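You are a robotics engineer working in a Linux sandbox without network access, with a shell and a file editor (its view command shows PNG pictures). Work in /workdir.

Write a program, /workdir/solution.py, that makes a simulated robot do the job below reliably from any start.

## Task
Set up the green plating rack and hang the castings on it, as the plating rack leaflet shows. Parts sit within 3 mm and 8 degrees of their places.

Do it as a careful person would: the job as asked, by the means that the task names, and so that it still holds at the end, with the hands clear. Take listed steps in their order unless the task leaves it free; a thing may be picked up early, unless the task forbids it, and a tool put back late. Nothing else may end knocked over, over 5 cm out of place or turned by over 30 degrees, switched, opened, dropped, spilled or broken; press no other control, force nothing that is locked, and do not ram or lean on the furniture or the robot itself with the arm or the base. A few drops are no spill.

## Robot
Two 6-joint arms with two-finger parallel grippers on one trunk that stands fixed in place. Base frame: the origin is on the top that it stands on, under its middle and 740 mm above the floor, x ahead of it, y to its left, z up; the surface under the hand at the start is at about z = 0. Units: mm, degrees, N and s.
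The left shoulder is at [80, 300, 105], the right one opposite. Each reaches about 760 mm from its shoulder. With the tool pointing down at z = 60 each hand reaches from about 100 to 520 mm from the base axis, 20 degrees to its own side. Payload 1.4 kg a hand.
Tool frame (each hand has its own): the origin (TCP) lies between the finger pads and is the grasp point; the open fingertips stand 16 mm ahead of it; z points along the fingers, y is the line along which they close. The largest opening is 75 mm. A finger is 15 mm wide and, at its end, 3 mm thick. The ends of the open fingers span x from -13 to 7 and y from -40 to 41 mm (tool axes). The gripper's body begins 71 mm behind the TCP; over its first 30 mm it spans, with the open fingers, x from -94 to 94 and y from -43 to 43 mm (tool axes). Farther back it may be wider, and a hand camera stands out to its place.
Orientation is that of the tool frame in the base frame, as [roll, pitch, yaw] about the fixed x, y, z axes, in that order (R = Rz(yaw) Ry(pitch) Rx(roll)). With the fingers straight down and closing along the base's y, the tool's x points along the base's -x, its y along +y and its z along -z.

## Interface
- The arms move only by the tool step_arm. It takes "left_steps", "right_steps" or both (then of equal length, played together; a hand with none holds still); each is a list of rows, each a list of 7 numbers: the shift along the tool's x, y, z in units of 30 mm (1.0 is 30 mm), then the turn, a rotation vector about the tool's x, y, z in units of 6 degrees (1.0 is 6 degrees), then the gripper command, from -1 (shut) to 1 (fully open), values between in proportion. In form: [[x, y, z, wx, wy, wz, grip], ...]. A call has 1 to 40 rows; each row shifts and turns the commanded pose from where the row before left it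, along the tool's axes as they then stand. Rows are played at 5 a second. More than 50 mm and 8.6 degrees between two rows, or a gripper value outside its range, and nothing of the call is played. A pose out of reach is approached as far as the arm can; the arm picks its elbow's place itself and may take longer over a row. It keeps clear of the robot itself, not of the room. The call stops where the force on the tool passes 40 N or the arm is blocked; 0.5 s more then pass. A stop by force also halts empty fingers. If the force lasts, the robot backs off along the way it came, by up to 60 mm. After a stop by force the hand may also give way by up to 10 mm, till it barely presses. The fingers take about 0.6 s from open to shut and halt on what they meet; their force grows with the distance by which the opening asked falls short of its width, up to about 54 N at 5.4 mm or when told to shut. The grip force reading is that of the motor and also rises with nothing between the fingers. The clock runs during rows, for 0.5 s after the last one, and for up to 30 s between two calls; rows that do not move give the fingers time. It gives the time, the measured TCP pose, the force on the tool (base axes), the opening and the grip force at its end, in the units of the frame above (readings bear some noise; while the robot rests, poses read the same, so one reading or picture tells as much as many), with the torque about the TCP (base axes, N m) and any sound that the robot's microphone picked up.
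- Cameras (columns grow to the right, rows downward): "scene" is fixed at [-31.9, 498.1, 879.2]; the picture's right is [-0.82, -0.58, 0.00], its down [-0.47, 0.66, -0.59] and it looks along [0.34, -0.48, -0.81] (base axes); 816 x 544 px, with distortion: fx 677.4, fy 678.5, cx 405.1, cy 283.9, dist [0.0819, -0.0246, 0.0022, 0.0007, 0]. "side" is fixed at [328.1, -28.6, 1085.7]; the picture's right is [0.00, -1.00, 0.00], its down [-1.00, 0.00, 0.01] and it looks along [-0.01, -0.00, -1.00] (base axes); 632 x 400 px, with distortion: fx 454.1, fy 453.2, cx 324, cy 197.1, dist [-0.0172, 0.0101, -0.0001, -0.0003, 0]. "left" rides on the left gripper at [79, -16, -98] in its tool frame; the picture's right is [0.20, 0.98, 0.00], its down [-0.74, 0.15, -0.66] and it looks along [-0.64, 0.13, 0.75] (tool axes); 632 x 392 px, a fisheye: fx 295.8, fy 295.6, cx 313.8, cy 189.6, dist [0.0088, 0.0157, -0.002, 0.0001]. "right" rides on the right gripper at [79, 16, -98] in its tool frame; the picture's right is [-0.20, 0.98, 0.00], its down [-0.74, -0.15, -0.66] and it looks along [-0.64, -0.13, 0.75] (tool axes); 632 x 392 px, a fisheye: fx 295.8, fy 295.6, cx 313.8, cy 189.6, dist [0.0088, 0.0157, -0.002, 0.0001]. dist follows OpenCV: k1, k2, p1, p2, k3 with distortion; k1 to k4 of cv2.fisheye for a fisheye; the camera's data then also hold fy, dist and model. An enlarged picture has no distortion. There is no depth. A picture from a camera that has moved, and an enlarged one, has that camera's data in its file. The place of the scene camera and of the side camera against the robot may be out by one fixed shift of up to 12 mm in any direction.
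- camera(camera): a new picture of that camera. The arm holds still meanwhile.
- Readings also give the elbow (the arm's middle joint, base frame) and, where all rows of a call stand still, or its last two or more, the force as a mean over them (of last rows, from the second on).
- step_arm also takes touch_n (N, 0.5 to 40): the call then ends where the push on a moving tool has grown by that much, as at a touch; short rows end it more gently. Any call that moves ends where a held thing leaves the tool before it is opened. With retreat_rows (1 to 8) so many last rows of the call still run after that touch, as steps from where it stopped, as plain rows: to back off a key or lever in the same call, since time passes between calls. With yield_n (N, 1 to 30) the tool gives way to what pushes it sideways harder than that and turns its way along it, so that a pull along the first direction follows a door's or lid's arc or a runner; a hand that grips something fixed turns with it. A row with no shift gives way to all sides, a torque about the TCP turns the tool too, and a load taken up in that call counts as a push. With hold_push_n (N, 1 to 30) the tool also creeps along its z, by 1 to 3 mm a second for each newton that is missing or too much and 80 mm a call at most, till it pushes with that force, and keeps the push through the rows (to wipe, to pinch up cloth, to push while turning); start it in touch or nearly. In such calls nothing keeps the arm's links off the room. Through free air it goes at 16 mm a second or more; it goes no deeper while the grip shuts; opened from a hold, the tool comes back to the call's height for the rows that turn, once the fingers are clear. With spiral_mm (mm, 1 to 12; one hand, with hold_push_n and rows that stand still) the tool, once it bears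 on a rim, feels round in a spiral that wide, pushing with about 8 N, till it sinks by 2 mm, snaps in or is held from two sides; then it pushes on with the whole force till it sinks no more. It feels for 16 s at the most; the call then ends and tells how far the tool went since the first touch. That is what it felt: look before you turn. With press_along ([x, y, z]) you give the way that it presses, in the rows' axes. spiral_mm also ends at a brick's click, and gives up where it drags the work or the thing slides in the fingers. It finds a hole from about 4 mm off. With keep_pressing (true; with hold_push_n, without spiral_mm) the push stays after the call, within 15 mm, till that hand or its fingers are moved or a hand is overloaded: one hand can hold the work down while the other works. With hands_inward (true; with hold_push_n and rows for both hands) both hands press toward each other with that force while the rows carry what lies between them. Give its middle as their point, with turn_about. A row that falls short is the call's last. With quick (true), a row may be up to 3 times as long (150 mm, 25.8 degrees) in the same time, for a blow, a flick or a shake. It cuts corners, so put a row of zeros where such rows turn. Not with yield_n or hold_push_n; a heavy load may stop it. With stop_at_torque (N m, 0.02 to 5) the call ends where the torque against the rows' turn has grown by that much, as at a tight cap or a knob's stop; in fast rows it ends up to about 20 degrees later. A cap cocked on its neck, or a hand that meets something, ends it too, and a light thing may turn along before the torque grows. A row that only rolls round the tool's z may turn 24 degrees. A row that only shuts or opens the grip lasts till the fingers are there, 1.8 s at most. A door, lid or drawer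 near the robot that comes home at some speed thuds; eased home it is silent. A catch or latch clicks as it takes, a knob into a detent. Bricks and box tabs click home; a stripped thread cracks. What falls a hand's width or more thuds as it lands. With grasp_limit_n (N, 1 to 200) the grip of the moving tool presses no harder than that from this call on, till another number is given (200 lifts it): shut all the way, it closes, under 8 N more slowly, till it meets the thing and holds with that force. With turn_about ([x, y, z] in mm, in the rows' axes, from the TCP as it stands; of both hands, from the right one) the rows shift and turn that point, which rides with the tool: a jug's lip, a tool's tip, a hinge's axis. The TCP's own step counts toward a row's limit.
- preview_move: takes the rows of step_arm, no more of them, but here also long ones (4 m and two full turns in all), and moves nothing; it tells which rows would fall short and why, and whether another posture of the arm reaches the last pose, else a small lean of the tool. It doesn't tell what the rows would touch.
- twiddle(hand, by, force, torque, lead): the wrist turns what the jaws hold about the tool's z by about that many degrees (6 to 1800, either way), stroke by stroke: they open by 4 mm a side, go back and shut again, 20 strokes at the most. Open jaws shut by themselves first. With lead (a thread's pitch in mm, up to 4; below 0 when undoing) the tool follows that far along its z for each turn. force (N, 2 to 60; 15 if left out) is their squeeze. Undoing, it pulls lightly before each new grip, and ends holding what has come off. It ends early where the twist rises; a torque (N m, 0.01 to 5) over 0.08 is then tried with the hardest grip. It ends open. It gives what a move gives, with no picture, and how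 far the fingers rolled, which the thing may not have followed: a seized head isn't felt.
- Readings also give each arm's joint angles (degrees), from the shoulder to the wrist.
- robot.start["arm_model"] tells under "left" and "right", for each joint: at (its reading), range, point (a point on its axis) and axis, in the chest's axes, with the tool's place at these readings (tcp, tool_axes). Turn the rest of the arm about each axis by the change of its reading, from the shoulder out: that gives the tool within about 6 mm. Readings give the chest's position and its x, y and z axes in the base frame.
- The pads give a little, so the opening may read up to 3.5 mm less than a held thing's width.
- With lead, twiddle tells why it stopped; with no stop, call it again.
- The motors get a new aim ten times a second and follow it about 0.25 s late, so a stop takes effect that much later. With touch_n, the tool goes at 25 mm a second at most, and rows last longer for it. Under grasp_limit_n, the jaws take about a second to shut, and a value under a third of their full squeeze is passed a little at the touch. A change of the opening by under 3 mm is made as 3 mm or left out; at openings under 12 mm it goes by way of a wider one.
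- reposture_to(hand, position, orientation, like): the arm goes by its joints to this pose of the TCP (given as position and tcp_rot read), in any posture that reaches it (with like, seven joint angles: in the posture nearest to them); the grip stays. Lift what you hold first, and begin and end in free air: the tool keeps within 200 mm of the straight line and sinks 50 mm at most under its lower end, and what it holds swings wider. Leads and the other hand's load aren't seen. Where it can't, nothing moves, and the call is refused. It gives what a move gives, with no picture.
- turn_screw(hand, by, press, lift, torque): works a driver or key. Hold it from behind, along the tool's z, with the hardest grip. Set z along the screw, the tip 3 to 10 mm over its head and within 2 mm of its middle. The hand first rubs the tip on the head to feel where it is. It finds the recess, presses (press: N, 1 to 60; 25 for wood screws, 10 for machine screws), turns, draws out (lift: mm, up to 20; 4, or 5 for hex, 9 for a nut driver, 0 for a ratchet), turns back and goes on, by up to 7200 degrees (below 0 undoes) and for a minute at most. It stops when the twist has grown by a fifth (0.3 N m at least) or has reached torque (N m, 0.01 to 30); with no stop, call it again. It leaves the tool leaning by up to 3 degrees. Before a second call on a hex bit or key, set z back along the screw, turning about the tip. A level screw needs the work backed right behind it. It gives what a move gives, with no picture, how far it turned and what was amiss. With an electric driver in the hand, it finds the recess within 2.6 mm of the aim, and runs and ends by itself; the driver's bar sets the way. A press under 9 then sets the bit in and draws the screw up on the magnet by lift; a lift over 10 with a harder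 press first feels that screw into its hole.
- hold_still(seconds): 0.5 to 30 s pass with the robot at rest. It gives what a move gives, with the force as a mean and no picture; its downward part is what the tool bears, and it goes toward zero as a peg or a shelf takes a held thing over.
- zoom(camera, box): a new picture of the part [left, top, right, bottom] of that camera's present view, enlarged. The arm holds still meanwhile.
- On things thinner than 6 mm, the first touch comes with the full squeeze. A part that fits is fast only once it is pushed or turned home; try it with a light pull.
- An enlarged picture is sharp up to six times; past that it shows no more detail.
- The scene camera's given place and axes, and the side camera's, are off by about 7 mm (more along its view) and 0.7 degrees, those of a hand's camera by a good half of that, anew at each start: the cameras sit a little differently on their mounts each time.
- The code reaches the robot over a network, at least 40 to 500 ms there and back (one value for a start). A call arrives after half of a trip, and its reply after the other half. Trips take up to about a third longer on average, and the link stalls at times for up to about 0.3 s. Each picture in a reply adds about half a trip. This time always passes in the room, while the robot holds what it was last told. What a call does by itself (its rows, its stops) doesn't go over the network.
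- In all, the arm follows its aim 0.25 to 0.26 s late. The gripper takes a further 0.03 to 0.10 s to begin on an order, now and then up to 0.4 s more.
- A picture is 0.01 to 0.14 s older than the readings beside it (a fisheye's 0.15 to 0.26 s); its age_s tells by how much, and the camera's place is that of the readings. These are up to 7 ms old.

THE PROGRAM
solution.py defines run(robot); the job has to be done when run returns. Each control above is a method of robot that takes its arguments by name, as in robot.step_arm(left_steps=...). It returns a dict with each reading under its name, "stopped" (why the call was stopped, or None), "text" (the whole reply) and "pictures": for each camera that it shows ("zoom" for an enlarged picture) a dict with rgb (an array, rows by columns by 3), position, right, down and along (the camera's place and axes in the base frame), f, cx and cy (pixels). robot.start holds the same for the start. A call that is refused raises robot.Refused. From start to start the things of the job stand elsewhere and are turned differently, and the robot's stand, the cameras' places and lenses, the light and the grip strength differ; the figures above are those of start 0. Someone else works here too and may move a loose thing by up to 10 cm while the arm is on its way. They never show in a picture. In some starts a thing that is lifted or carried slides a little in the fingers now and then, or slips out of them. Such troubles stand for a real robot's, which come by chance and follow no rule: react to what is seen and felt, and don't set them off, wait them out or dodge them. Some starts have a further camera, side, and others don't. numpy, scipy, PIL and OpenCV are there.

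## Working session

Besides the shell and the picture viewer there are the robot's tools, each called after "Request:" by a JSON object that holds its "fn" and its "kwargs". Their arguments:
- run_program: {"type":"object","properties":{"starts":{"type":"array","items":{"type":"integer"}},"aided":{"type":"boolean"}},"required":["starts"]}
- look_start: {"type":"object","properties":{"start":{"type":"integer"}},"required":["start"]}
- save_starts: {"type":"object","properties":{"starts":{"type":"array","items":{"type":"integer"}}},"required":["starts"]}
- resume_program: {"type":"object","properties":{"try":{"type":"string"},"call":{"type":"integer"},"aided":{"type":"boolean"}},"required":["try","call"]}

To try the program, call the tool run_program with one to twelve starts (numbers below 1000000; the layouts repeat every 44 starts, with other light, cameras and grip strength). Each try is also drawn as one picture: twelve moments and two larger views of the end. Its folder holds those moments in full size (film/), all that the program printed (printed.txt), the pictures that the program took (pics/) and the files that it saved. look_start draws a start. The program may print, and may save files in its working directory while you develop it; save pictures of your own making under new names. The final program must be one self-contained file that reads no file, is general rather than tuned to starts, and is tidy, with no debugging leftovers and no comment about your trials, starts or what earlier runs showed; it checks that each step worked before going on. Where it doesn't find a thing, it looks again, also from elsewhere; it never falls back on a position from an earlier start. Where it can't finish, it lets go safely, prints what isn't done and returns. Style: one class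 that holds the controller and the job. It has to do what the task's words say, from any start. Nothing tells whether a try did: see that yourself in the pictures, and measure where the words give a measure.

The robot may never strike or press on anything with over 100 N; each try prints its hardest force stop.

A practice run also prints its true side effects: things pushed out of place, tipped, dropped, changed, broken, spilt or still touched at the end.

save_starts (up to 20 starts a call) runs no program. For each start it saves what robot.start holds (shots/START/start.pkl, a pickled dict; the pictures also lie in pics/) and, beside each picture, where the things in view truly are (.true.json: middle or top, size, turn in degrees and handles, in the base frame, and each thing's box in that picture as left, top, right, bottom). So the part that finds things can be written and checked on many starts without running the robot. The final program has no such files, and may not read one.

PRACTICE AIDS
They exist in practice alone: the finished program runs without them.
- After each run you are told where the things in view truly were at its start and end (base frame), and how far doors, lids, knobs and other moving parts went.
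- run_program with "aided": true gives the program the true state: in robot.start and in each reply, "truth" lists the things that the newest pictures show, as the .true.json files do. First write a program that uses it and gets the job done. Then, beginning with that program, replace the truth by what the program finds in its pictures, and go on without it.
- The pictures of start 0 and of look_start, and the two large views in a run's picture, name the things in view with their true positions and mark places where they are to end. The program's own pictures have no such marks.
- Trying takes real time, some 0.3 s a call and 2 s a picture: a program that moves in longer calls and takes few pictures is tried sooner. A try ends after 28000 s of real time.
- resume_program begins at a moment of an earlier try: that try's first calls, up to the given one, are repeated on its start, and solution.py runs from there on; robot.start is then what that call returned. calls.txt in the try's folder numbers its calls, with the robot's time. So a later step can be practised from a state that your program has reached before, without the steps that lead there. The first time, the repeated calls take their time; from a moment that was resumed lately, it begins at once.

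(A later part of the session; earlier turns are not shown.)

```bash
cd /workdir && grep -nE "PRINT|rearrange|slide_rack|RACK MOVED|  -> |seat_part|CRASH" runs/035_start23/log.txt | grep -v settle | cut -c1-150 | head -20; n=$(grep -n slide_rack runs/035_start23/log.txt | head -1 | cut -d: -f1); sed -n "$n,+45p" runs/035_start23/log.txt | cut -c1-150
```

```text
80:[67 123s/127]   -> right [404. -98.   9.] grasp [  0.  59.  14. 126. 126.  -2.] via False 14.0
91:[76 149s/145] seat_part right bar
123:[93 181s/182]   -> right [364. -36.   9.] grasp [  0.  59.  14. 126. 126.  -2.] via False 11.5
134:[103 201s/198] seat_part right bar
165:[118 232s/233] rearrange
211:[160 325s/311] !! rearrange the left arm stopped: a row fell short
212:[160 325s/311] PRINT the left arm stopped: a row fell short 
214:[160 325s/311] rearrange
256:[199 409s/388] !! rearrange the left arm stopped: a row fell short
257:[199 409s/388] PRINT the left arm stopped: a row fell short 
290:[214 436s/415] PRINT the left arm stopped: a row fell short 
340:[250 490s/472] PRINT no bar can be taken sed: -e expression #1, char 1: unknown command: ','
```

```bash
cd /workdir && sed -n '165,213p;284,291p' runs/035_start23/log.txt | grep -v "fit#" | cut -c1-190; python3 - <<'E'
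from v import *
D=load('35.23');print([b.round() for b in D['st']['arms'][0].bumps])
for m in D['mv'][-22:]: 
    if m[0]=='drive': print(m[1],m[2].round(),m[4].round().tolist())
E
```

```text
[118 232s/233] rearrange
[118 232s/233] survey
[118 232s/233] travel left
[120 244s/240] travel right
[133 255s/258] travel left
[135 271s/264] travel right
[143 277s/275] travel left
[144 289s/280] travel right
[153 295s/293] travel left
[154 309s/299] travel right
[159 316s/307] travel left
[160 325s/311]   text step_arm ["left hand out of reach, approached as far as the arm can: row 28 (row 28: the arm can't take that pose from this posture; short by 20.0 mm and 6.0 degrees)"]
[160 325s/311] !! travel the left arm stopped: a row fell short
[160 325s/311] !! survey the left arm stopped: a row fell short
[160 325s/311] !! rearrange the left arm stopped: a row fell short
[160 325s/311] PRINT the left arm stopped: a row fell short 
[160 325s/311] recover
[213 426s/411] travel left
[214 436s/415]   text step_arm ["left hand out of reach, approached as far as the arm can: row 20 (row 20: the arm can't take that pose from this posture; short by 10.0 mm and 2.0 degrees)"]
[214 436s/415] !! travel the left arm stopped: a row fell short
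[214 436s/415] !! survey the left arm stopped: a row fell short
[214 436s/415] PRINT the left arm stopped: a row fell short 
[214 436s/415] recover
[array([  2., -32.,  57.,  80., -15.,  19.]), array([-13., -30.,  54.,  79., -19.,  -6.]), array([-11., -32.,  57.,  80.,  -3.,  21.])]
left [ 75. -25. 110.  80.   0.   0.] [[75.0, -32.0, 100.0, 80.0, 0.0, 0.0], [52.0, -28.0, 81.0, 74.0, 3.0, 27.0], [-60.0, -32.0, 75.0, 80.0, 0.0, 0.0], [-60.0, -25.0, 85.0, 80.0, 0.0, 0.0]]
right [-45. -25. 110.  81.  -0.   0.] [[60.0, -25.0, 110.0, 80.0, 0.0, 0.0]]
left [-61. -25.  85.  79.  -1.  -1.] [[-61.0, -32.0, 75.0, 79.0, -1.0, -1.0], [10.0, -31.0, 64.0, 82.0, -9.0, -19.0], [15.0, -25.0, 110.0, 80.0, 0.0, 0.0]]
right [ 60. -25. 110.  79.  -1.  -0.] [[-45.0, -25.0, 110.0, 80.0, 0.0, 0.0]]
left [ 15. -25. 110.  80.   0.  -0.] [[15.0, -25.0, 85.0, 80.0, 0.0, -0.0], [-39.0, -33.0, 70.0, 82.0, -15.0, 17.0], [-75.0, -25.0, 85.0, 80.0, 0.0, 0.0], [-75.0, -25.0, 110.0, 80.0, 0.0, 0.0]]
right [-45. -25. 110.  80.   0.   0.] [[75.0, -25.0, 110.0, 80.0, 0.0, 0.0]]
left [  2. -32.  57.  80. -15.  19.] [[15.0, -25.0, 110.0, 80.0, 0.0, 0.0]]
right [ 75. -24. 110.  80.  -1.  -0.] [[55.0, -27.0, 85.0, 74.0, 2.0, 27.0], [-2.0, -33.0, 70.0, 82.0, -15.0, 17.0], [-50.0, -31.0, 64.0, 82.0, -9.0, -19.0], [-45.0, -25.0, 110.0, 80.0, 0.0, 0.0]]
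left [ 15. -25. 110.  81.   0.   0.] [[1.0, -27.0, 80.0, 74.0, 3.0, 27.0], [-28.0, -33.0, 51.0, 82.0, -15.0, 17.0], [-60.0, -32.0, 75.0, 80.0, 0.0, 0.0], [-60.0, -25.0, 85.0, 80.0, 0.0, 0.0]]
right [-45. -25. 110.  80.  -0.  -0.] [[60.0, -25.0, 110.0, 80.0, 0.0, 0.0]]
left [-60. -25.  85.  80.  -0.  -0.] [[-60.0, -32.0, 75.0, 80.0, -0.0, -0.0], [10.0, -31.0, 64.0, 82.0, -9.0, -19.0], [15.0, -25.0, 110.0, 80.0, 0.0, 0.0]]
right [ 60. -25. 109.  79.  -0.   1.] [[-45.0, -25.0, 110.0, 80.0, 0.0, 0.0]]
left [ 15. -25. 110.  80.   0.   0.] [[15.0, -25.0, 85.0, 80.0, 0.0, 0.0], [-39.0, -33.0, 70.0, 82.0, -15.0, 17.0], [-75.0, -25.0, 85.0, 80.0, 0.0, 0.0], [-75.0, -25.0, 110.0, 80.0, 0.0, 0.0]]
right [-46. -26. 110.  80.   0.  -1.] [[75.0, -25.0, 110.0, 80.0, 0.0, 0.0]]
left [-13. -30.  54.  79. -19.  -6.] [[15.0, -25.0, 110.0, 80.0, 0.0, 0.0]]
right [ 75. -24. 108.  80.  -0.   0.] [[55.0, -27.0, 83.0, 74.0, 3.0, 27.0], [-2.0, -33.0, 69.0, 82.0, -15.0, 17.0], [-50.0, -31.0, 64.0, 82.0, -9.0, -19.0], [-45.0, -25.0, 110.0, 80.0, 0.0, 0.0]]
left [-11. -32.  57.  80.  -3.  21.] [[15.0, -25.0, 110.0, 80.0, 0.0, 0.0]]
left [ 15. -25. 110.  80.   0.  -0.] [[15.0, -25.0, 85.0, 80.0, 0.0, -0.0], [-39.0, -33.0, 70.0, 82.0, -15.0, 17.0], [-75.0, -25.0, 85.0, 80.0, 0.0, 0.0], [-75.0, -25.0, 110.0, 80.0, 0.0, 0.0]]
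right [-45. -25. 110.  80.  -0.  -0.] [[60.0, -25.0, 110.0, 80.0, 0.0, 0.0]]
left [-75. -25. 110.  80.  -0.   0.] [[-60.0, -25.0, 85.0, 80.0, 0.0, 0.0]]
right [ 59. -24. 110.  80.   0.   1.] [[-45.0, -25.0, 110.0, 80.0, 0.0, 0.0]]
left [-60. -25.  85.  80.   1.  -0.] [[-60.0, -32.0, 75.0, 80.0, 1.0, -0.0], [53.0, -33.0, 63.0, 82.0, -15.0, 17.0], [75.0, -25.0, 110.0, 80.0, 0.0, 0.0]]
```

```bash
cd /workdir && cat > e1.py <<'E'
from ed import *
rep('''    """How many degrees are left to the nearest joint limit."""
    return np.nan_to_num(np.minimum(q - LOWEST, HIGHEST - q), nan=-99.).min(-1)
''','''    """How many degrees are left to the nearest joint limit, or until the wrist comes too near to the first joint's axis."""
    wrist = 20 + np.sin(np.radians(np.cumsum(q[..., 1:4], -1) - [0, 14, 0])) @ [264, 252, 74]
    return np.nan_to_num(np.minimum(np.minimum(q - LOWEST, HIGHEST - q).min(-1), (wrist - 50) / 5), nan=-99.)
''')
rep('''        for swings, names in stances:
            if swings:
                for arm, swing in zip(self.arms, swings):
                    self.park(arm, swing)
''','''        for count, (swings, names) in enumerate(stances, 1):
            if swings:
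                for arm, swing in zip(self.arms, swings):
                    self.attempt(self.park, arm, swing)
''')
rep("if not thorough and not any","if count >= least and not any")
rep("def survey(self, thorough=False)","def survey(self, least=1)")
rep("self.survey(thorough=True)","self.survey(3)")
rep("            if len(self.overviews) == len(self.fixed):\n","            if count == 1:\n")
E
python3 e1.py; python3 chk.py; ./mk.sh t2.py
```

```text
undefined set() unused set()
{'setback'} unused {'_'}
2388 solution.py
```

Request:
{"fn": "run_program", "kwargs": {"starts": [23], "aided": true}}

```text
start 23: the program ran to its end; ended at 559 s after 319 calls; force stops 0; side effects: none; picture: runs/036_start23/film.png
truly, at the start (base frame, mm): plating rack frame middle [381.0, -273.0, 108.0], turned -91.0 degrees; pronged bar middle [406.0, -105.0, 9.0], turned -6.0 degrees; pronged bar middle [367.0, -44.0, 9.0], turned -1.0 degrees; pronged bar middle [363.0, 7.0, 9.0], turned 1.0 degrees; cast ring middle [224.0, -527.0, 12.0], turned -130.0 degrees; cast ring middle [113.0, -431.0, 12.0], turned -35.0 degrees; cast ring middle [444.0, -576.0, 12.0], turned 123.0 degrees; cast ring middle [137.0, -508.0, 12.0], turned -118.0 degrees; cast medium hoop middle [290.0, -497.0, 20.0], turned -90.0 degrees; cast medium hoop middle [330.0, -497.0, 20.0], turned -90.0 degrees; cast medium hoop middle [370.0, -497.0, 20.0], turned -90.0 degrees; cast medium hoop middle [410.0, -497.0, 20.0], turned -90.0 degrees; cast large hoop middle [290.0, -441.0, 23.0], turned -90.0 degrees; cast large hoop middle [330.0, -441.0, 23.0], turned -90.0 degrees; cast large hoop middle [370.0, -441.0, 23.0], turned -90.0 degrees; cast large hoop middle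 [410.0, -441.0, 23.0], turned -90.0 degrees
truly, at the end (base frame, mm): plating rack frame middle [381.0, -273.0, 108.0], turned -91.0 degrees; pronged bar middle [309.0, -273.0, 71.0], turned -90.0 degrees; pronged bar middle [354.0, -272.0, 121.0], turned -91.0 degrees; pronged bar middle [363.0, 7.0, 9.0], turned 1.0 degrees; cast ring middle [224.0, -527.0, 12.0], turned -130.0 degrees; cast ring middle [113.0, -431.0, 12.0], turned -35.0 degrees; cast ring middle [444.0, -576.0, 12.0], turned 123.0 degrees; cast ring middle [137.0, -508.0, 12.0], turned -118.0 degrees; cast medium hoop middle [290.0, -497.0, 20.0], turned -90.0 degrees; cast medium hoop middle [330.0, -497.0, 20.0], turned -90.0 degrees; cast medium hoop middle [370.0, -497.0, 20.0], turned -90.0 degrees; cast medium hoop middle [410.0, -497.0, 20.0], turned -90.0 degrees; cast large hoop middle [290.0, -441.0, 23.0], turned -90.0 degrees; cast large hoop middle [330.0, -441.0, 23.0], turned -90.0 degrees; cast large hoop middle [370.0, -441.0, 23.0], turned -90.0 degrees; cast large hoop middle [410.0, -441.0, 23.0], turned -90.0 degrees
b1.2/0 b0.5/0 b- r- r- r- r- m- m- m- m- l- l- l- l- h- h-
```

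```bash
cd /workdir && f=runs/036_start23/log.txt; grep -nE "PRINT|rearrange|slide_rack|RACK MOVED|  -> |seat_part|CRASH" $f | grep -v settle | cut -c1-150 | head -20; n=$(grep -n slide_rack $f | head -1 | cut -d: -f1); sed -n "$n,+40p" $f | cut -c1-150
```

```text
80:[67 119s/105]   -> right [404. -98.   9.] grasp [  0.  59.  14. 126. 126.  -2.] via False 14.0
87:[70 134s/112] PRINT the bar is not where it was 
131:[107 191s/171]   -> right [ 502. -110.    9.] grasp [ -0.  62.  13. 120. 120. -15.] via False 15.2
142:[118 222s/194] seat_part right bar
180:[137 261s/241]   -> right [365. -36.   9.] grasp [  0.  59.  14. 126. 126.  -2.] via False 11.5
191:[147 283s/259] seat_part right bar
228:[165 320s/305] rearrange
270:[200 382s/373] rearrange
369:[285 512s/520] PRINT no bar can be taken 
413:[317 553s/579] PRINT no bar can be taken sed: -e expression #1, char 1: unknown command: ','
```

```bash
cd /workdir && cat >> a35.py <<'E'
P=j.slide_path();print(len(P),P and (P[-1][:2,3].round(),round(heading(P[-1]))))
free = j.open_table | (box_distance(apply(inv(j.rack.pose), MAP_CELLS), PLATE) < 14)
im[cv2.resize(free.astype(np.uint8),None,fx=2,fy=2)[::-1,::-1]>0,0]+=90;show([im],1)
E
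python3 a35.py 36.23
```

```text
0 []
```

View /workdir/m.png

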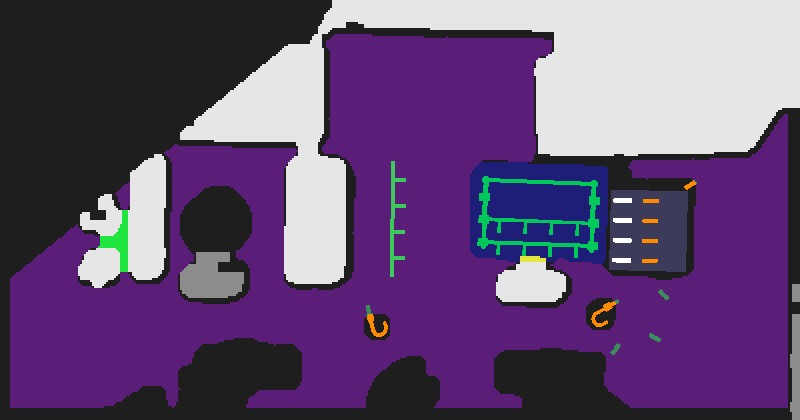

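```bash
cd /workdir && cat > e1.py <<'E'
from ed import *
span('''        free = self.open_table | (box''','''        path = [start]''','''        free = self.open_table & (self.clutter_depth < 0) | (box_distance(apply(inv(self.rack.pose), MAP_CELLS), PLATE) < 14)
        free = ndimage.binary_closing(free, np.ones((5, 5)))
        for thing in self.things:
            if thing is not self.rack and not thing.seat:
                free[map_cells(apply(thing.pose, SHAPES[thing.kind].balls[:, :3]))] = False
        room = ndimage.distance_transform_edt(free) * MAP_CELL
        places = np.moveaxis(np.mgrid[-150:151:10, -250:251:10, -180:180:7.5], 0, -1) + self.errors[-3:]
        places[..., 2] = (places[..., 2] + 180) % 360 - 180
        start, rim = tuple(np.array(places.shape[:3]) // 2), brick(PLATE, -PLATE, 8).edges[:, :3]
        gaps = np.stack([room[map_cells((places[:, :, :1] + apply(frame(rz=yaw), rim)).reshape(-1, 3))]
                         .reshape(*places.shape[:2], -1).min(-1) for yaw in places[0, 0, :, 2]], -1)
        tolls = np.where((gaps >= np.clip(gaps[start], 1, 8)) & (abs(places[..., 0] - 400) < 150), 200 / (gaps + 4) ** 2, 1e6)
        tolls[[0, -1]] = tolls[:, [0, -1]] = 1e6
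        steps = np.moveaxis(np.mgrid[-1:2, -1:2, -1:2], 0, -1)
        final = costs = tolls + np.maximum(abs(places - HANDY_PLACE) - HANDY_RANGE, 0) @ [1, .6, 3]
        for _ in range(120):
            costs = np.minimum(final, tolls + ndimage.grey_erosion(costs, structure=-norm(steps, axis=-1), mode='wrap'))
''')
rep('''HOME_GROUND =''','''HANDY_PLACE, HANDY_RANGE = [355, 0, 0], [45, 110, 5]  # the rack's x, y and heading at which all seats are easily reached
HOME_GROUND =''')
rep("CORNERS * [88, 128, 5]","CORNERS * (PLATE + [6, 4, 1])")
E
python3 e1.py; python3 chk.py; python3 a35.py 36.23; ./mk.sh t2.py
```

```text
undefined set() unused set()
{'setback'} unused {'_'}
13 (array([ 372., -148.]), -2)
2390 solution.py
```

Request:
{"fn": "run_program", "kwargs": {"starts": [23], "aided": true}}

```text
start 23: the program ran to its end; ended at 582 s after 331 calls; force stops 0; side effects: none; picture: runs/037_start23/film.png
truly, at the start (base frame, mm): plating rack frame middle [381.0, -273.0, 108.0], turned -91.0 degrees; pronged bar middle [406.0, -105.0, 9.0], turned -6.0 degrees; pronged bar middle [367.0, -44.0, 9.0], turned -1.0 degrees; pronged bar middle [363.0, 7.0, 9.0], turned 1.0 degrees; cast ring middle [224.0, -527.0, 12.0], turned -130.0 degrees; cast ring middle [113.0, -431.0, 12.0], turned -35.0 degrees; cast ring middle [444.0, -576.0, 12.0], turned 123.0 degrees; cast ring middle [137.0, -508.0, 12.0], turned -118.0 degrees; cast medium hoop middle [290.0, -497.0, 20.0], turned -90.0 degrees; cast medium hoop middle [330.0, -497.0, 20.0], turned -90.0 degrees; cast medium hoop middle [370.0, -497.0, 20.0], turned -90.0 degrees; cast medium hoop middle [410.0, -497.0, 20.0], turned -90.0 degrees; cast large hoop middle [290.0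, -441.0, 23.0], turned -90.0 degrees; cast large hoop middle [330.0, -441.0, 23.0], turned -90.0 degrees; cast large hoop middle [370.0, -441.0, 23.0], turned -90.0 degrees; cast large hoop middle [410.0, -441.0, 23.0], turned -90.0 degrees
truly, at the end (base frame, mm): plating rack frame middle [381.0, -272.0, 108.0], turned -91.0 degrees; pronged bar middle [309.0, -270.0, 71.0], turned -91.0 degrees; pronged bar middle [355.0, -278.0, 129.0], turned -90.0 degrees; pronged bar middle [363.0, 7.0, 9.0], turned 1.0 degrees; cast ring middle [224.0, -527.0, 12.0], turned -130.0 degrees; cast ring middle [113.0, -431.0, 12.0], turned -35.0 degrees; cast ring middle [444.0, -576.0, 12.0], turned 123.0 degrees; cast ring middle [137.0, -508.0, 12.0], turned -118.0 degrees; cast medium hoop middle [290.0, -497.0, 20.0], turned -90.0 degrees; cast medium hoop middle [330.0, -497.0, 20.0], turned -90.0 degrees; cast medium hoop middle [370.0, -497.0, 20.0], turned -90.0 degrees; cast medium hoop middle [410.0, -497.0, 20.0], turned -90.0 degrees; cast large hoop middle [290.0, -441.0, 23.0], turned -90.0 degrees; cast large hoop middle [330.0, -441.0, 23.0], turned -90.0 degrees; cast large hoop middle [370.0, -441.0, 23.0], turned -90.0 degrees; cast large hoop middle [410.0, -441.0, 23.0], turned -90.0 degrees
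                                              ^^^^^^^^^^^^^^^^^^^^^^^^
KeyError: 'enough'

b0.9/0 b21.3/4 b- r- r- r- r- m- m- m- m- l- l- l- l- h- h-
```

```bash
cd /workdir && f=runs/037_start23/log.txt; grep -nE "PRINT|rearrange|slide_rack|  -> |seat_part|CRASH" $f | grep -v settle | cut -c1-150 | head -20; n=$(grep -n slide_rack $f | head -1 | cut -d: -f1); sed -n "$n,+40p" $f | cut -c1-150
```

```text
78:[66 119s/128]   -> right [404. -98.   9.] grasp [  0.  59.  14. 126. 126.  -2.] via False 14.0
89:[75 144s/145] seat_part right bar
121:[92 177s/180]   -> right [365. -36.   9.] grasp [  0.  59.  14. 126. 126.  -2.] via False 11.5
132:[102 198s/196] seat_part right bar
163:[118 230s/232] rearrange
203:[151 282s/296] slide_rack
221:[165 315s/329] !! slide_rack the right hand does not see the rack where it was
222:[165 315s/329] !! rearrange the right hand does not see the rack where it was
223:[165 315s/329] PRINT the right hand does not see the rack where it was 
226:[167 320s/333] rearrange
261:[197 360s/387] slide_rack
328:[257 470s/525] slide_rack
336:[264 497s/539] !! slide_rack something is in the way to the bar
337:[264 497s/539] !! rearrange something is in the way to the bar
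338:[264 497s/539] PRINT something is in the way to the bar 
389:[299 537s/599] PRINT no bar can be taken 
437:[331 576s/655] PRINT no bar can be taken 
[151 282s/296] slide_rack
[151 282s/296] pick right bar 
[152 288s/297] travel right
[155 300s/305]   fit#111 sight_rack green v91right sc 1.00 n323 [-1.41  0.25 -0.31  0.02  0.19 -0.04]
[155 300s/305]   rack [ 372.21 -277.69   -1.96] trim [ 0.07 -0.32 -0.13  0.11  0.02 -0.02]
[157 302s/308]   fit#112 sight_rack green v92right sc 0.99 n273 [ 0.22  0.17 -0.37  0.07 -0.08  0.02]
[157 302s/308]   rack [ 372.13 -277.62   -1.96] trim [ 0.01  0.01 -0.29 -0.04  0.02  0.01]
[158 305s/309]   settle 0 [-0.3  0.5 -0.8 -0.2  0.1 -0. ] -> [-0.3  0.5 -0.8 -0.2  0.1 -0. ] F [3.5, 0.9, 1.5]
[159 307s/311]   grip 0 5.5 
[161 310s/317]   fit#113 sight_rack green v93right sc 0.85 n211 [ 2.83  7.91 -0.92  0.18 -0.22  1.02]
[161 310s/317]   rack [ 371.26 -275.1    -1.91] trim [ 0.2   0.21 -0.74 -0.12  0.09 -0.  ]
[163 312s/322]   fit#114 sight_rack green v94right sc 0.90 n246 [ 3.88 16.98 -1.07  0.26 -0.15  1.8 ]
[163 312s/322]   rack [ 371.23 -274.05   -1.82] trim [ 0.42  0.14 -0.83 -0.07  0.16  0.  ]
[165 315s/328]   fit#115 sight_rack green v95right sc 0.45 n265 [ 3.14  7.91 -0.9   0.2  -0.09  1.69]
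[165 315s/328]   fit#116 sight_rack green v95right sc 0.52 n265 [ 3.98  6.34 -0.83  0.65 -0.69  1.79]
[165 315s/328]   fit#117 sight_rack green v95right sc 0.52 n262 [ 3.89  7.74 -0.82  0.69 -0.66  1.85]
[165 315s/329]   fit#118 sight_rack green v95right sc 0.16 n265 [ 520.6 -239.3    0.2  156.3]
[165 315s/329]   fit#119 sight_rack green v95right sc 0.15 n273 [-1.86  8.15  1.23  0.22  0.72 -2.09]
[165 315s/329] !! slide_rack the right hand does not see the rack where it was
[165 315s/329] !! rearrange the right hand does not see the rack where it was
[165 315s/329] PRINT the right hand does not see the rack where it was 
[165 315s/329] recover
[166 318s/332]   grip 16.0 15.6 
[167 320s/333] rearrange
[167 320s/333] survey
[167 320s/333] travel right
[170 329s/340]   fit#120 check_rack frame v96scene sc 0.21 n497 [ 4.97  3.    0.14 -0.06  0.02  0.9 ]
[170 329s/340]   fit#121 check_rack frame v97side sc 0.24 n442 [ 3.76 10.23 -0.04 -0.03  0.    1.03]
[170 329s/340] find_rack
[172 329s/343]   fit#122 find_rack frame v99side sc 0.91 n541 [ 373.3 -276.9    0.1   -1.8]
[173 329s/344]   fit#123 find_tray tray v100scene sc 0.94 n193 [ 338.3 -497.1   -0.1   -1.2]
[173 329s/344]   fit#124 find_tray medium hoop v100scene sc 0.80 n120 [-0.41  0.5  -0.24  0.    0.02 -0.02]
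[173 329s/344]   fit#125 find_tray medium hoop v100scene sc 0.77 n122 [-0.42  0.51 -0.25  0.    0.02 -0.02]
[173 329s/344]   fit#126 find_tray medium hoop v100scene sc 0.80 n123 [-0.46  0.56 -0.27  0.    0.02 -0.02]
[173 329s/344]   fit#127 find_tray medium hoop v100scene sc 0.80 n124 [-0.4   0.49 -0.25  0.    0.01 -0.02]
[173 329s/344]   fit#128 find_tray large hoop v100scene sc 0.67 n167 [-0.24  0.55 -0.05  0.    0.04 -0.05]
[173 329s/344]   fit#129 find_tray large hoop v100scene sc 0.73 n160 [-0.29  0.46 -0.05 -0.    0.03 -0.04]
[173 329s/344]   fit#130 find_tray large hoop v100scene sc 0.70 n90 [-0.22  0.46 -0.11 -0.    0.01 -0.03]
[173 329s/344]   fit#131 find_tray large hoop v100scene sc 0.56 n118 [-0.3   0.67 -0.18 -0.    0.03 -0.02]
[174 329s/346]   fit#132 identify ring v101scene sc 1.00 n81 [ 210.8 -527.8   11.7  138.1]
[174 329s/346]   fit#133 identify hook v101scene sc 0.38 n96 [ 223.2 -517.9    5.7 -177.3]
```

```bash
cd /workdir && grep -c "RACK MOVED" runs/037_start23/log.txt; grep "RACK MOVED" runs/037_start23/log.txt | head; sed -n '158,168p' runs/037_start23/calls.txt | cut -c1-200; python3 - <<'E'
from v import *
D=load('37.23')
on=0
for m in D['mv']:
    if m[0]=='drive' and m[1]=='right' and m[7]==8 and not m[8]:
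        T=[chain(-1,q)[-1] for q in (m[4][-1],m[5],m[6])];print(T[0][:3,3].round(),(T[1]-T[2])[:3,3].round(1),(m[5]-m[6]).round(1))
E
python3 v.py r37.23 s400 112 113 114 116; grep -h "RACK MOVED" runs/02[4-9]*/log.txt runs/03[01]*/log.txt | cut -c1-80 | head -40
```

```text
1
[219 408s/439] !! RACK MOVED [381.0, -272.0, 108.0] -91.0 0
158 305.4 s step_arm
159 307.0 s step_arm
160 309.5 s step_arm
161 309.6 s zoom
162 312.3 s step_arm
163 312.5 s zoom
164 315.3 s step_arm
165 315.5 s zoom
166 318.0 s step_arm
167 320.3 s step_arm
168 328.9 s step_arm
[ 367. -249.  135.] [ 6.3 20.  -3.2] [ 1.6  0.9 -0.8 -1.7 -2.9  0.8]
[ 367. -228.  134.] [  5.7  37.9 -11. ] [ 2.7  1.2 -0.4 -3.4 -6.7  1. ]
[ 367. -207.  134.] [  5.1  55.9 -18.6] [  3.5   1.5  -0.1  -5.4 -10.8   1.6]
[ 369. -256.  132.] [  2.2  -0.5 -13.9] [ 0.9  0.8  1.8 -2.4  1.9  0.2]
[ 369. -236.  131.] [  1.3  16.6 -15.3] [ 2.   1.7  2.1 -2.8 -2.1  0.9]
[ 368. -215.  131.] [  0.4  32.7 -15.7] [ 2.9  2.   2.5 -3.7 -5.9  1.6]
[ 367. -194.  132.] [ -1.   50.3 -21.6] [  3.6   3.6   2.7  -4.8 -10.3   2.4]
[ 367. -173.  132.] [  2.   69.1 -15.1] [  4.3   3.6   1.8  -6.5 -14.6   3.6]
[ 366. -152.  132.] [  1.   84.5 -12.7] [  4.9   3.4   1.9  -8.4 -18.1   4.3]
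[ 365. -142.  132.] [ -4.7  96.  -21.1] [  5.4   4.4   2.8  -9.5 -21.1   5. ]
[641 1485s/1507] !! RACK MOVED [331.0, 107.0, 108.0] -91.0 0
[18 42s/35] !! RACK MOVED [417.0, 72.0, 108.0] -94.0 0
[689 1364s/1478] !! RACK MOVED [346.0, 86.0, 108.0] -86.0 0
[817 1868s/2013] !! RACK MOVED [331.0, 107.0, 108.0] -91.0 0
[23 38s/44] !! RACK MOVED [365.0, 67.0, 108.0] -90.0 0
[24 38s/45] !! RACK MOVED [401.0, 72.0, 108.0] -90.0 0
[20 41s/42] !! RACK MOVED [419.0, 48.0, 108.0] -89.0 0
[275 550s/575] !! RACK MOVED [391.0, 47.0, 108.0] -90.0 0
[440 916s/1004] !! RACK MOVED [412.0, 3.0, 108.0] -72.0 0
[787 1615s/1840] !! RACK MOVED [415.0, 2.0, 108.0] -71.0 0
[17 32s/34] !! RACK MOVED [301.0, 87.0, 108.0] -82.0 0
[213 428s/462] !! RACK MOVED [390.0, 103.0, 122.0] -110.0 11
[214 435s/471] !! RACK MOVED [372.0, 110.0, 109.0] -110.0 1
[215 436s/472] !! RACK MOVED [370.0, 110.0, 108.0] -110.0 0
[593 1317s/1452] !! RACK MOVED [388.0, 33.0, 108.0] -85.0 0
[886 2201s/2205] !! RACK MOVED [337.0, 89.0, 109.0] -91.0 1
[887 2212s/2227] !! RACK MOVED [338.0, 89.0, 108.0] -91.0 0
```

View /workdir/m.png

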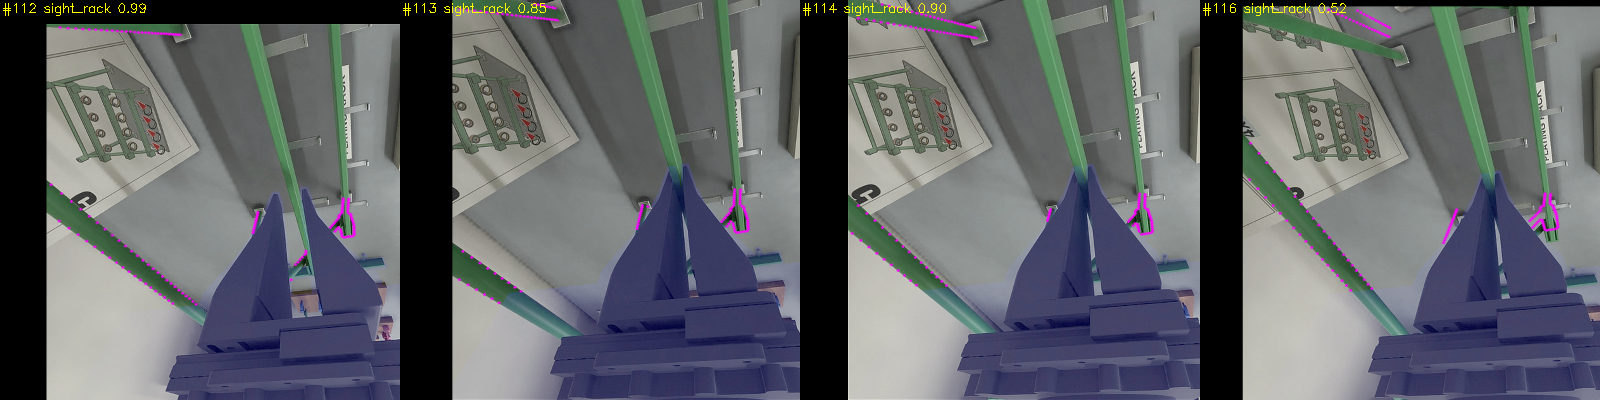

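```bash
cd /workdir && cp -r src old/src_037_slide && cat > e1.py <<'E'
from ed import *
span('''    # ------------------------------------------------------------ a rack that stands''','''    # ------------------------------------------------------------ the job''','')
span('''SLIDING_GRASPS =''','''SHIFTING_GRASPS = {''','')
span('''HANDY_PLACE, HANDY''','''HOME_GROUND =''','')
span('''    def riders(self):''','''    def missing(''','')
span('''        elif self.seats[1].thing and len''','''        else:
            self.fetch''','')
rep("if count >= least and not any","if not any")
rep("def survey(self, least=1)","def survey(self)")
rep("        for count, (swings, names) in enumerate(stances, 1):","        for swings, names in stances:")
rep("            if count == 1:\n","            if not swings:\n")
span('''        things = sorted(self.loose(kind), key''','''            shifts = itertools.product''','''        options = [pick for thing in self.loose(kind) for pick in picks(thing, thing.pose, finals)]
        if not finals or any(pick.cost < TIGHT for pick in options):
            return cheapest(options)
        for lower in self.seats:  # a bar in a lower pocket can be taken from the front
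            if kind == lower.kind == 'bar' and lower.thing and lower.pose[2, 3] < seat.pose[2, 3] and not self.bears_castings(lower):
                options += picks(lower.thing, lower.thing.pose, [(arm, grasp, cost + TIGHT / 2) for arm, grasp, cost in finals])
        for thing in self.loose(kind):
''')
rep("self.best_reach(arm, kind, pose, grasp, False, thing))]","self.best_reach(arm, kind, pose, grasp, bool(thing.seat), thing))]")
rep('''    def needs_work(self, seat):
        blocked = seat.base and not seat.base.thing or any(other.thing and other.base is seat for other in self.seats)
''','''    def bears_castings(self, seat):
        return any(other.thing and other.base is seat for other in self.seats)

    def needs_work(self, seat):
        blocked = seat.base and not seat.base.thing or self.bears_castings(seat)
''')
span('''    def take_out(self, seat):''','''    # ------------------------------------------------------------ the job''','''    def take_out(self, seat):
        """Takes a part that does not sit well off the rack again."""
        self.lift(self.take_hold(seat))

''')
span('''    def lift(self, arm):''','''        if arm.held.kind not in RADIUS or not''','''    def lift(self, arm):
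        """Brings the part that a hand has just closed on clear of the table, or out of its seat."""
        tool, seat = self.tool_pose(arm), arm.held.seat
        if seat:
            arm.held.seat = seat.thing = None
            arm.way_out = self.way_in(seat.kind, tool, True)[-2::-1]
            self.back_out(arm)
        else:
            heights = [height for height in (20, 45) if leeway(self.solve(arm, frame(z=height) @ tool)) > 0]
            self.glide(arm, [frame(z=max(heights, default=10)) @ tool], 10., free=False)
            arm.way_out = []
''')
rep('''        return [grasp(frame(0, end * along, max(1.5, tilt / 2 - 20), rz=-90 * end), tilt, 1, 12, 6,
                      abs(tilt - 14) / 15 + (60 - along) / 15) for along, tilt in ways for end in (1, -1)]
''','''        from_above = [grasp(frame(0, end * along, max(1.5, tilt / 2 - 20), rz=-90 * end), tilt, 1, 12, 6,
                            abs(tilt - 14) / 15 + (60 - along) / 15) for along, tilt in ways for end in (1, -1)]
        return from_above + [grasp(frame(0, end * along, ry=-90) @ frame(rz=-90 * end), tilt, 1, 14, 18, abs(tilt - 10) / 15 + 3 - along / 20)
                             for along in (56, 4) for tilt in (-12, 0, 15, 30) for end in (1, -1)]
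''')
rep(",'slide_rack','rearrange'","")
E
python3 e1.py; python3 chk.py; grep -n "85, 125" src/p*.py | cut -c1-140; ./fk.sh 23 7m 0
```

```text
undefined set() unused set()
{'setback'} unused {'_'}
src/p1.py:88:    pieces[0].boxes += brick([-85, -125, -9], [85, 125, 4]).boxes
src/p4.py:240:        view.marks = np.float32(project(view, apply(self.rack.pose, CORNERS[::2] * [85, 125, 0])))
src/p4.py:270:        tops = [(tray.pose, [80, 76], 12.) for tray in self.loose('tray')] + [(self.rack.pose, [85, 125], 4.)]
2
7m [459, 71, -8] UNDONE 84s T b x12, 1, T r, 
23 [381, -273, -1] ok 132s T b x2, T r, T l x2, r-74 roll63 d1, 
```

```bash
cd /workdir && cat > e1.py <<'E'
from ed import *
rep("brick([-85, -125, -9], [85, 125, 4])","brick(PLATE * [-1, -1, -2], PLATE)")
rep("(self.rack.pose, [85, 125], 4.)","(self.rack.pose, PLATE[:2], PLATE[2])")
rep("CORNERS[::2] * [85, 125, 0]","CORNERS[1::2] * PLATE")
rep('''        self.travel(arm, self.solve(arm, self.way_in(thing.kind, reach.tool, on_rack)[0]), grasp.width + SPARE_OPENING[on_rack])
''','''
        def way():
            if on_rack and thing.kind == 'bar':
                return [thing.pose @ grip @ frame(z=-back) for back in (36, 15, 0)]
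            return self.way_in(thing.kind, thing.pose @ grip, on_rack)

        self.travel(arm, self.solve(arm, way()[0]), grasp.width + SPARE_OPENING[on_rack])
''')
rep("self.glide(arm, self.way_in(thing.kind, thing.pose @ grip, on_rack)[part], 7.)","self.glide(arm, way()[part], 7.)")
E
python3 e1.py; python3 chk.py; cat > a36.py <<'E'
from fake import *
P=Fake.plan
def plan(s,seat):
    t=time.time();p=P(s,seat)
    print([x is seat for x in s.seats].index(True),seat.attempts,p and (p.arm.name,p.thing.pose[:3,3].round(),[g is p.grasp for g in SHIFTING_GRASPS[seat.kind]].index(True),p.via is not None,round(p.cost)),OUT,round(time.time()-t));OUT.clear();return p
Fake.plan=plan
j=make(sys.argv[1]);j.complete(j.seats[:int(sys.argv[2])]);print(OUT)
E
python3 a36.py 7m 3 | cut -c1-200 | head -20
```

```text
undefined set() unused set()
{'setback'} unused {'_'}
0 1 ('left', array([397., 334.,   9.]), 0, False, 5) [] 0
1 1 ('left', array([363., 403.,   9.]), 20, False, 15) [] 0
2 1 ('right', array([445.,  75., 121.]), 27, False, 33) ['T b'] 2
1 2 ('left', array([362., 245.,   9.]), 1, True, 74) ['T b'] 1
1 3 ('left', array([485., 360.,   9.]), 1, True, 75) ['via b', 'T b'] 1
1 4 ('left', array([305., 320.,   9.]), 1, True, 74) ['via b', 'T b'] 1
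1 5 ('left', array([485., 320.,   9.]), 1, True, 75) ['via b', 'T b'] 1
1 6 ('left', array([305., 320.,   9.]), 5, True, 76) ['via b', 'T b'] 1
1 7 ('left', array([485., 320.,   9.]), 3, True, 76) ['via b', 'T b'] 1
1 8 ('left', array([305., 320.,   9.]), 3, True, 77) ['via b', 'T b'] 1
1 9 ('left', array([485., 320.,   9.]), 5, True, 77) ['via b', 'T b'] 1
1 10 ('left', array([305., 360.,   9.]), 5, True, 75) ['via b', 'T b'] 2
1 11 ('left', array([485., 320.,   9.]), 9, True, 79) ['via b', 'T b'] 1
1 12 ('left', array([305., 320.,   9.]), 39, True, 78) ['via b', 'T b'] 2
['via b']
```

```bash
cd /workdir && python3 - <<'E'
s=open('/workdir/fake.py').read()
i=s.index("def survey(s,thorough");k=s.index("    def review(s)")
s=s[:i]+"def survey(s): s.in_doubt=False;s.uncover(s.rack.pose)\n"+s[k:]
s=s.replace("    for a in j.arms: j.errors[a.part][:6]=g.normal","    j.open_table|=(j.clutter_depth<-12)&((MAP_CELLS[...,:2]@j.walls[:,:2].T+j.walls[:,2]<-12).all(-1))&ndimage.binary_dilation(j.open_table,iterations=12)\n    for a in j.arms: j.errors[a.part][:6]=g.normal")
open('/workdir/fake.py','w').write(s)
E
cat >> a36.py <<'E'
im=mapim(j,2);im[cv2.resize(j.open_table.astype(np.uint8),None,fx=2,fy=2)[::-1,::-1]>0,2]+=60;show([im],1)
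for s in j.seats[:3]: print(' '.join(f'{a.name[0]}{i}:{r.cost:.0f}' for a in j.arms for i,g in enumerate(GRASPS['bar']) if not s.thing and (r:=j.best_seating(a,s,g))))
E
python3 a36.py 7m 3 | cut -c1-200 | tail -8
```

```text
1 9 ('left', array([485., 360.,   9.]), 9, True, 78) ['via b', 'T b'] 2
1 10 ('left', array([350., 280.,   9.]), 5, True, 76) ['via b', 'T b'] 2
1 11 ('left', array([485., 360.,   9.]), 11, True, 80) ['via b', 'T b'] 2
1 12 ('left', array([395., 240.,   9.]), 9, True, 77) ['via b', 'T b'] 2
['via b']

l24:10 l25:10 l26:32 l27:9 l32:9 l33:11 l34:10 l35:10 l36:32 l37:12 r24:9 r25:9 r27:9 r29:10 r32:9 r33:9 r35:9 r37:10
```

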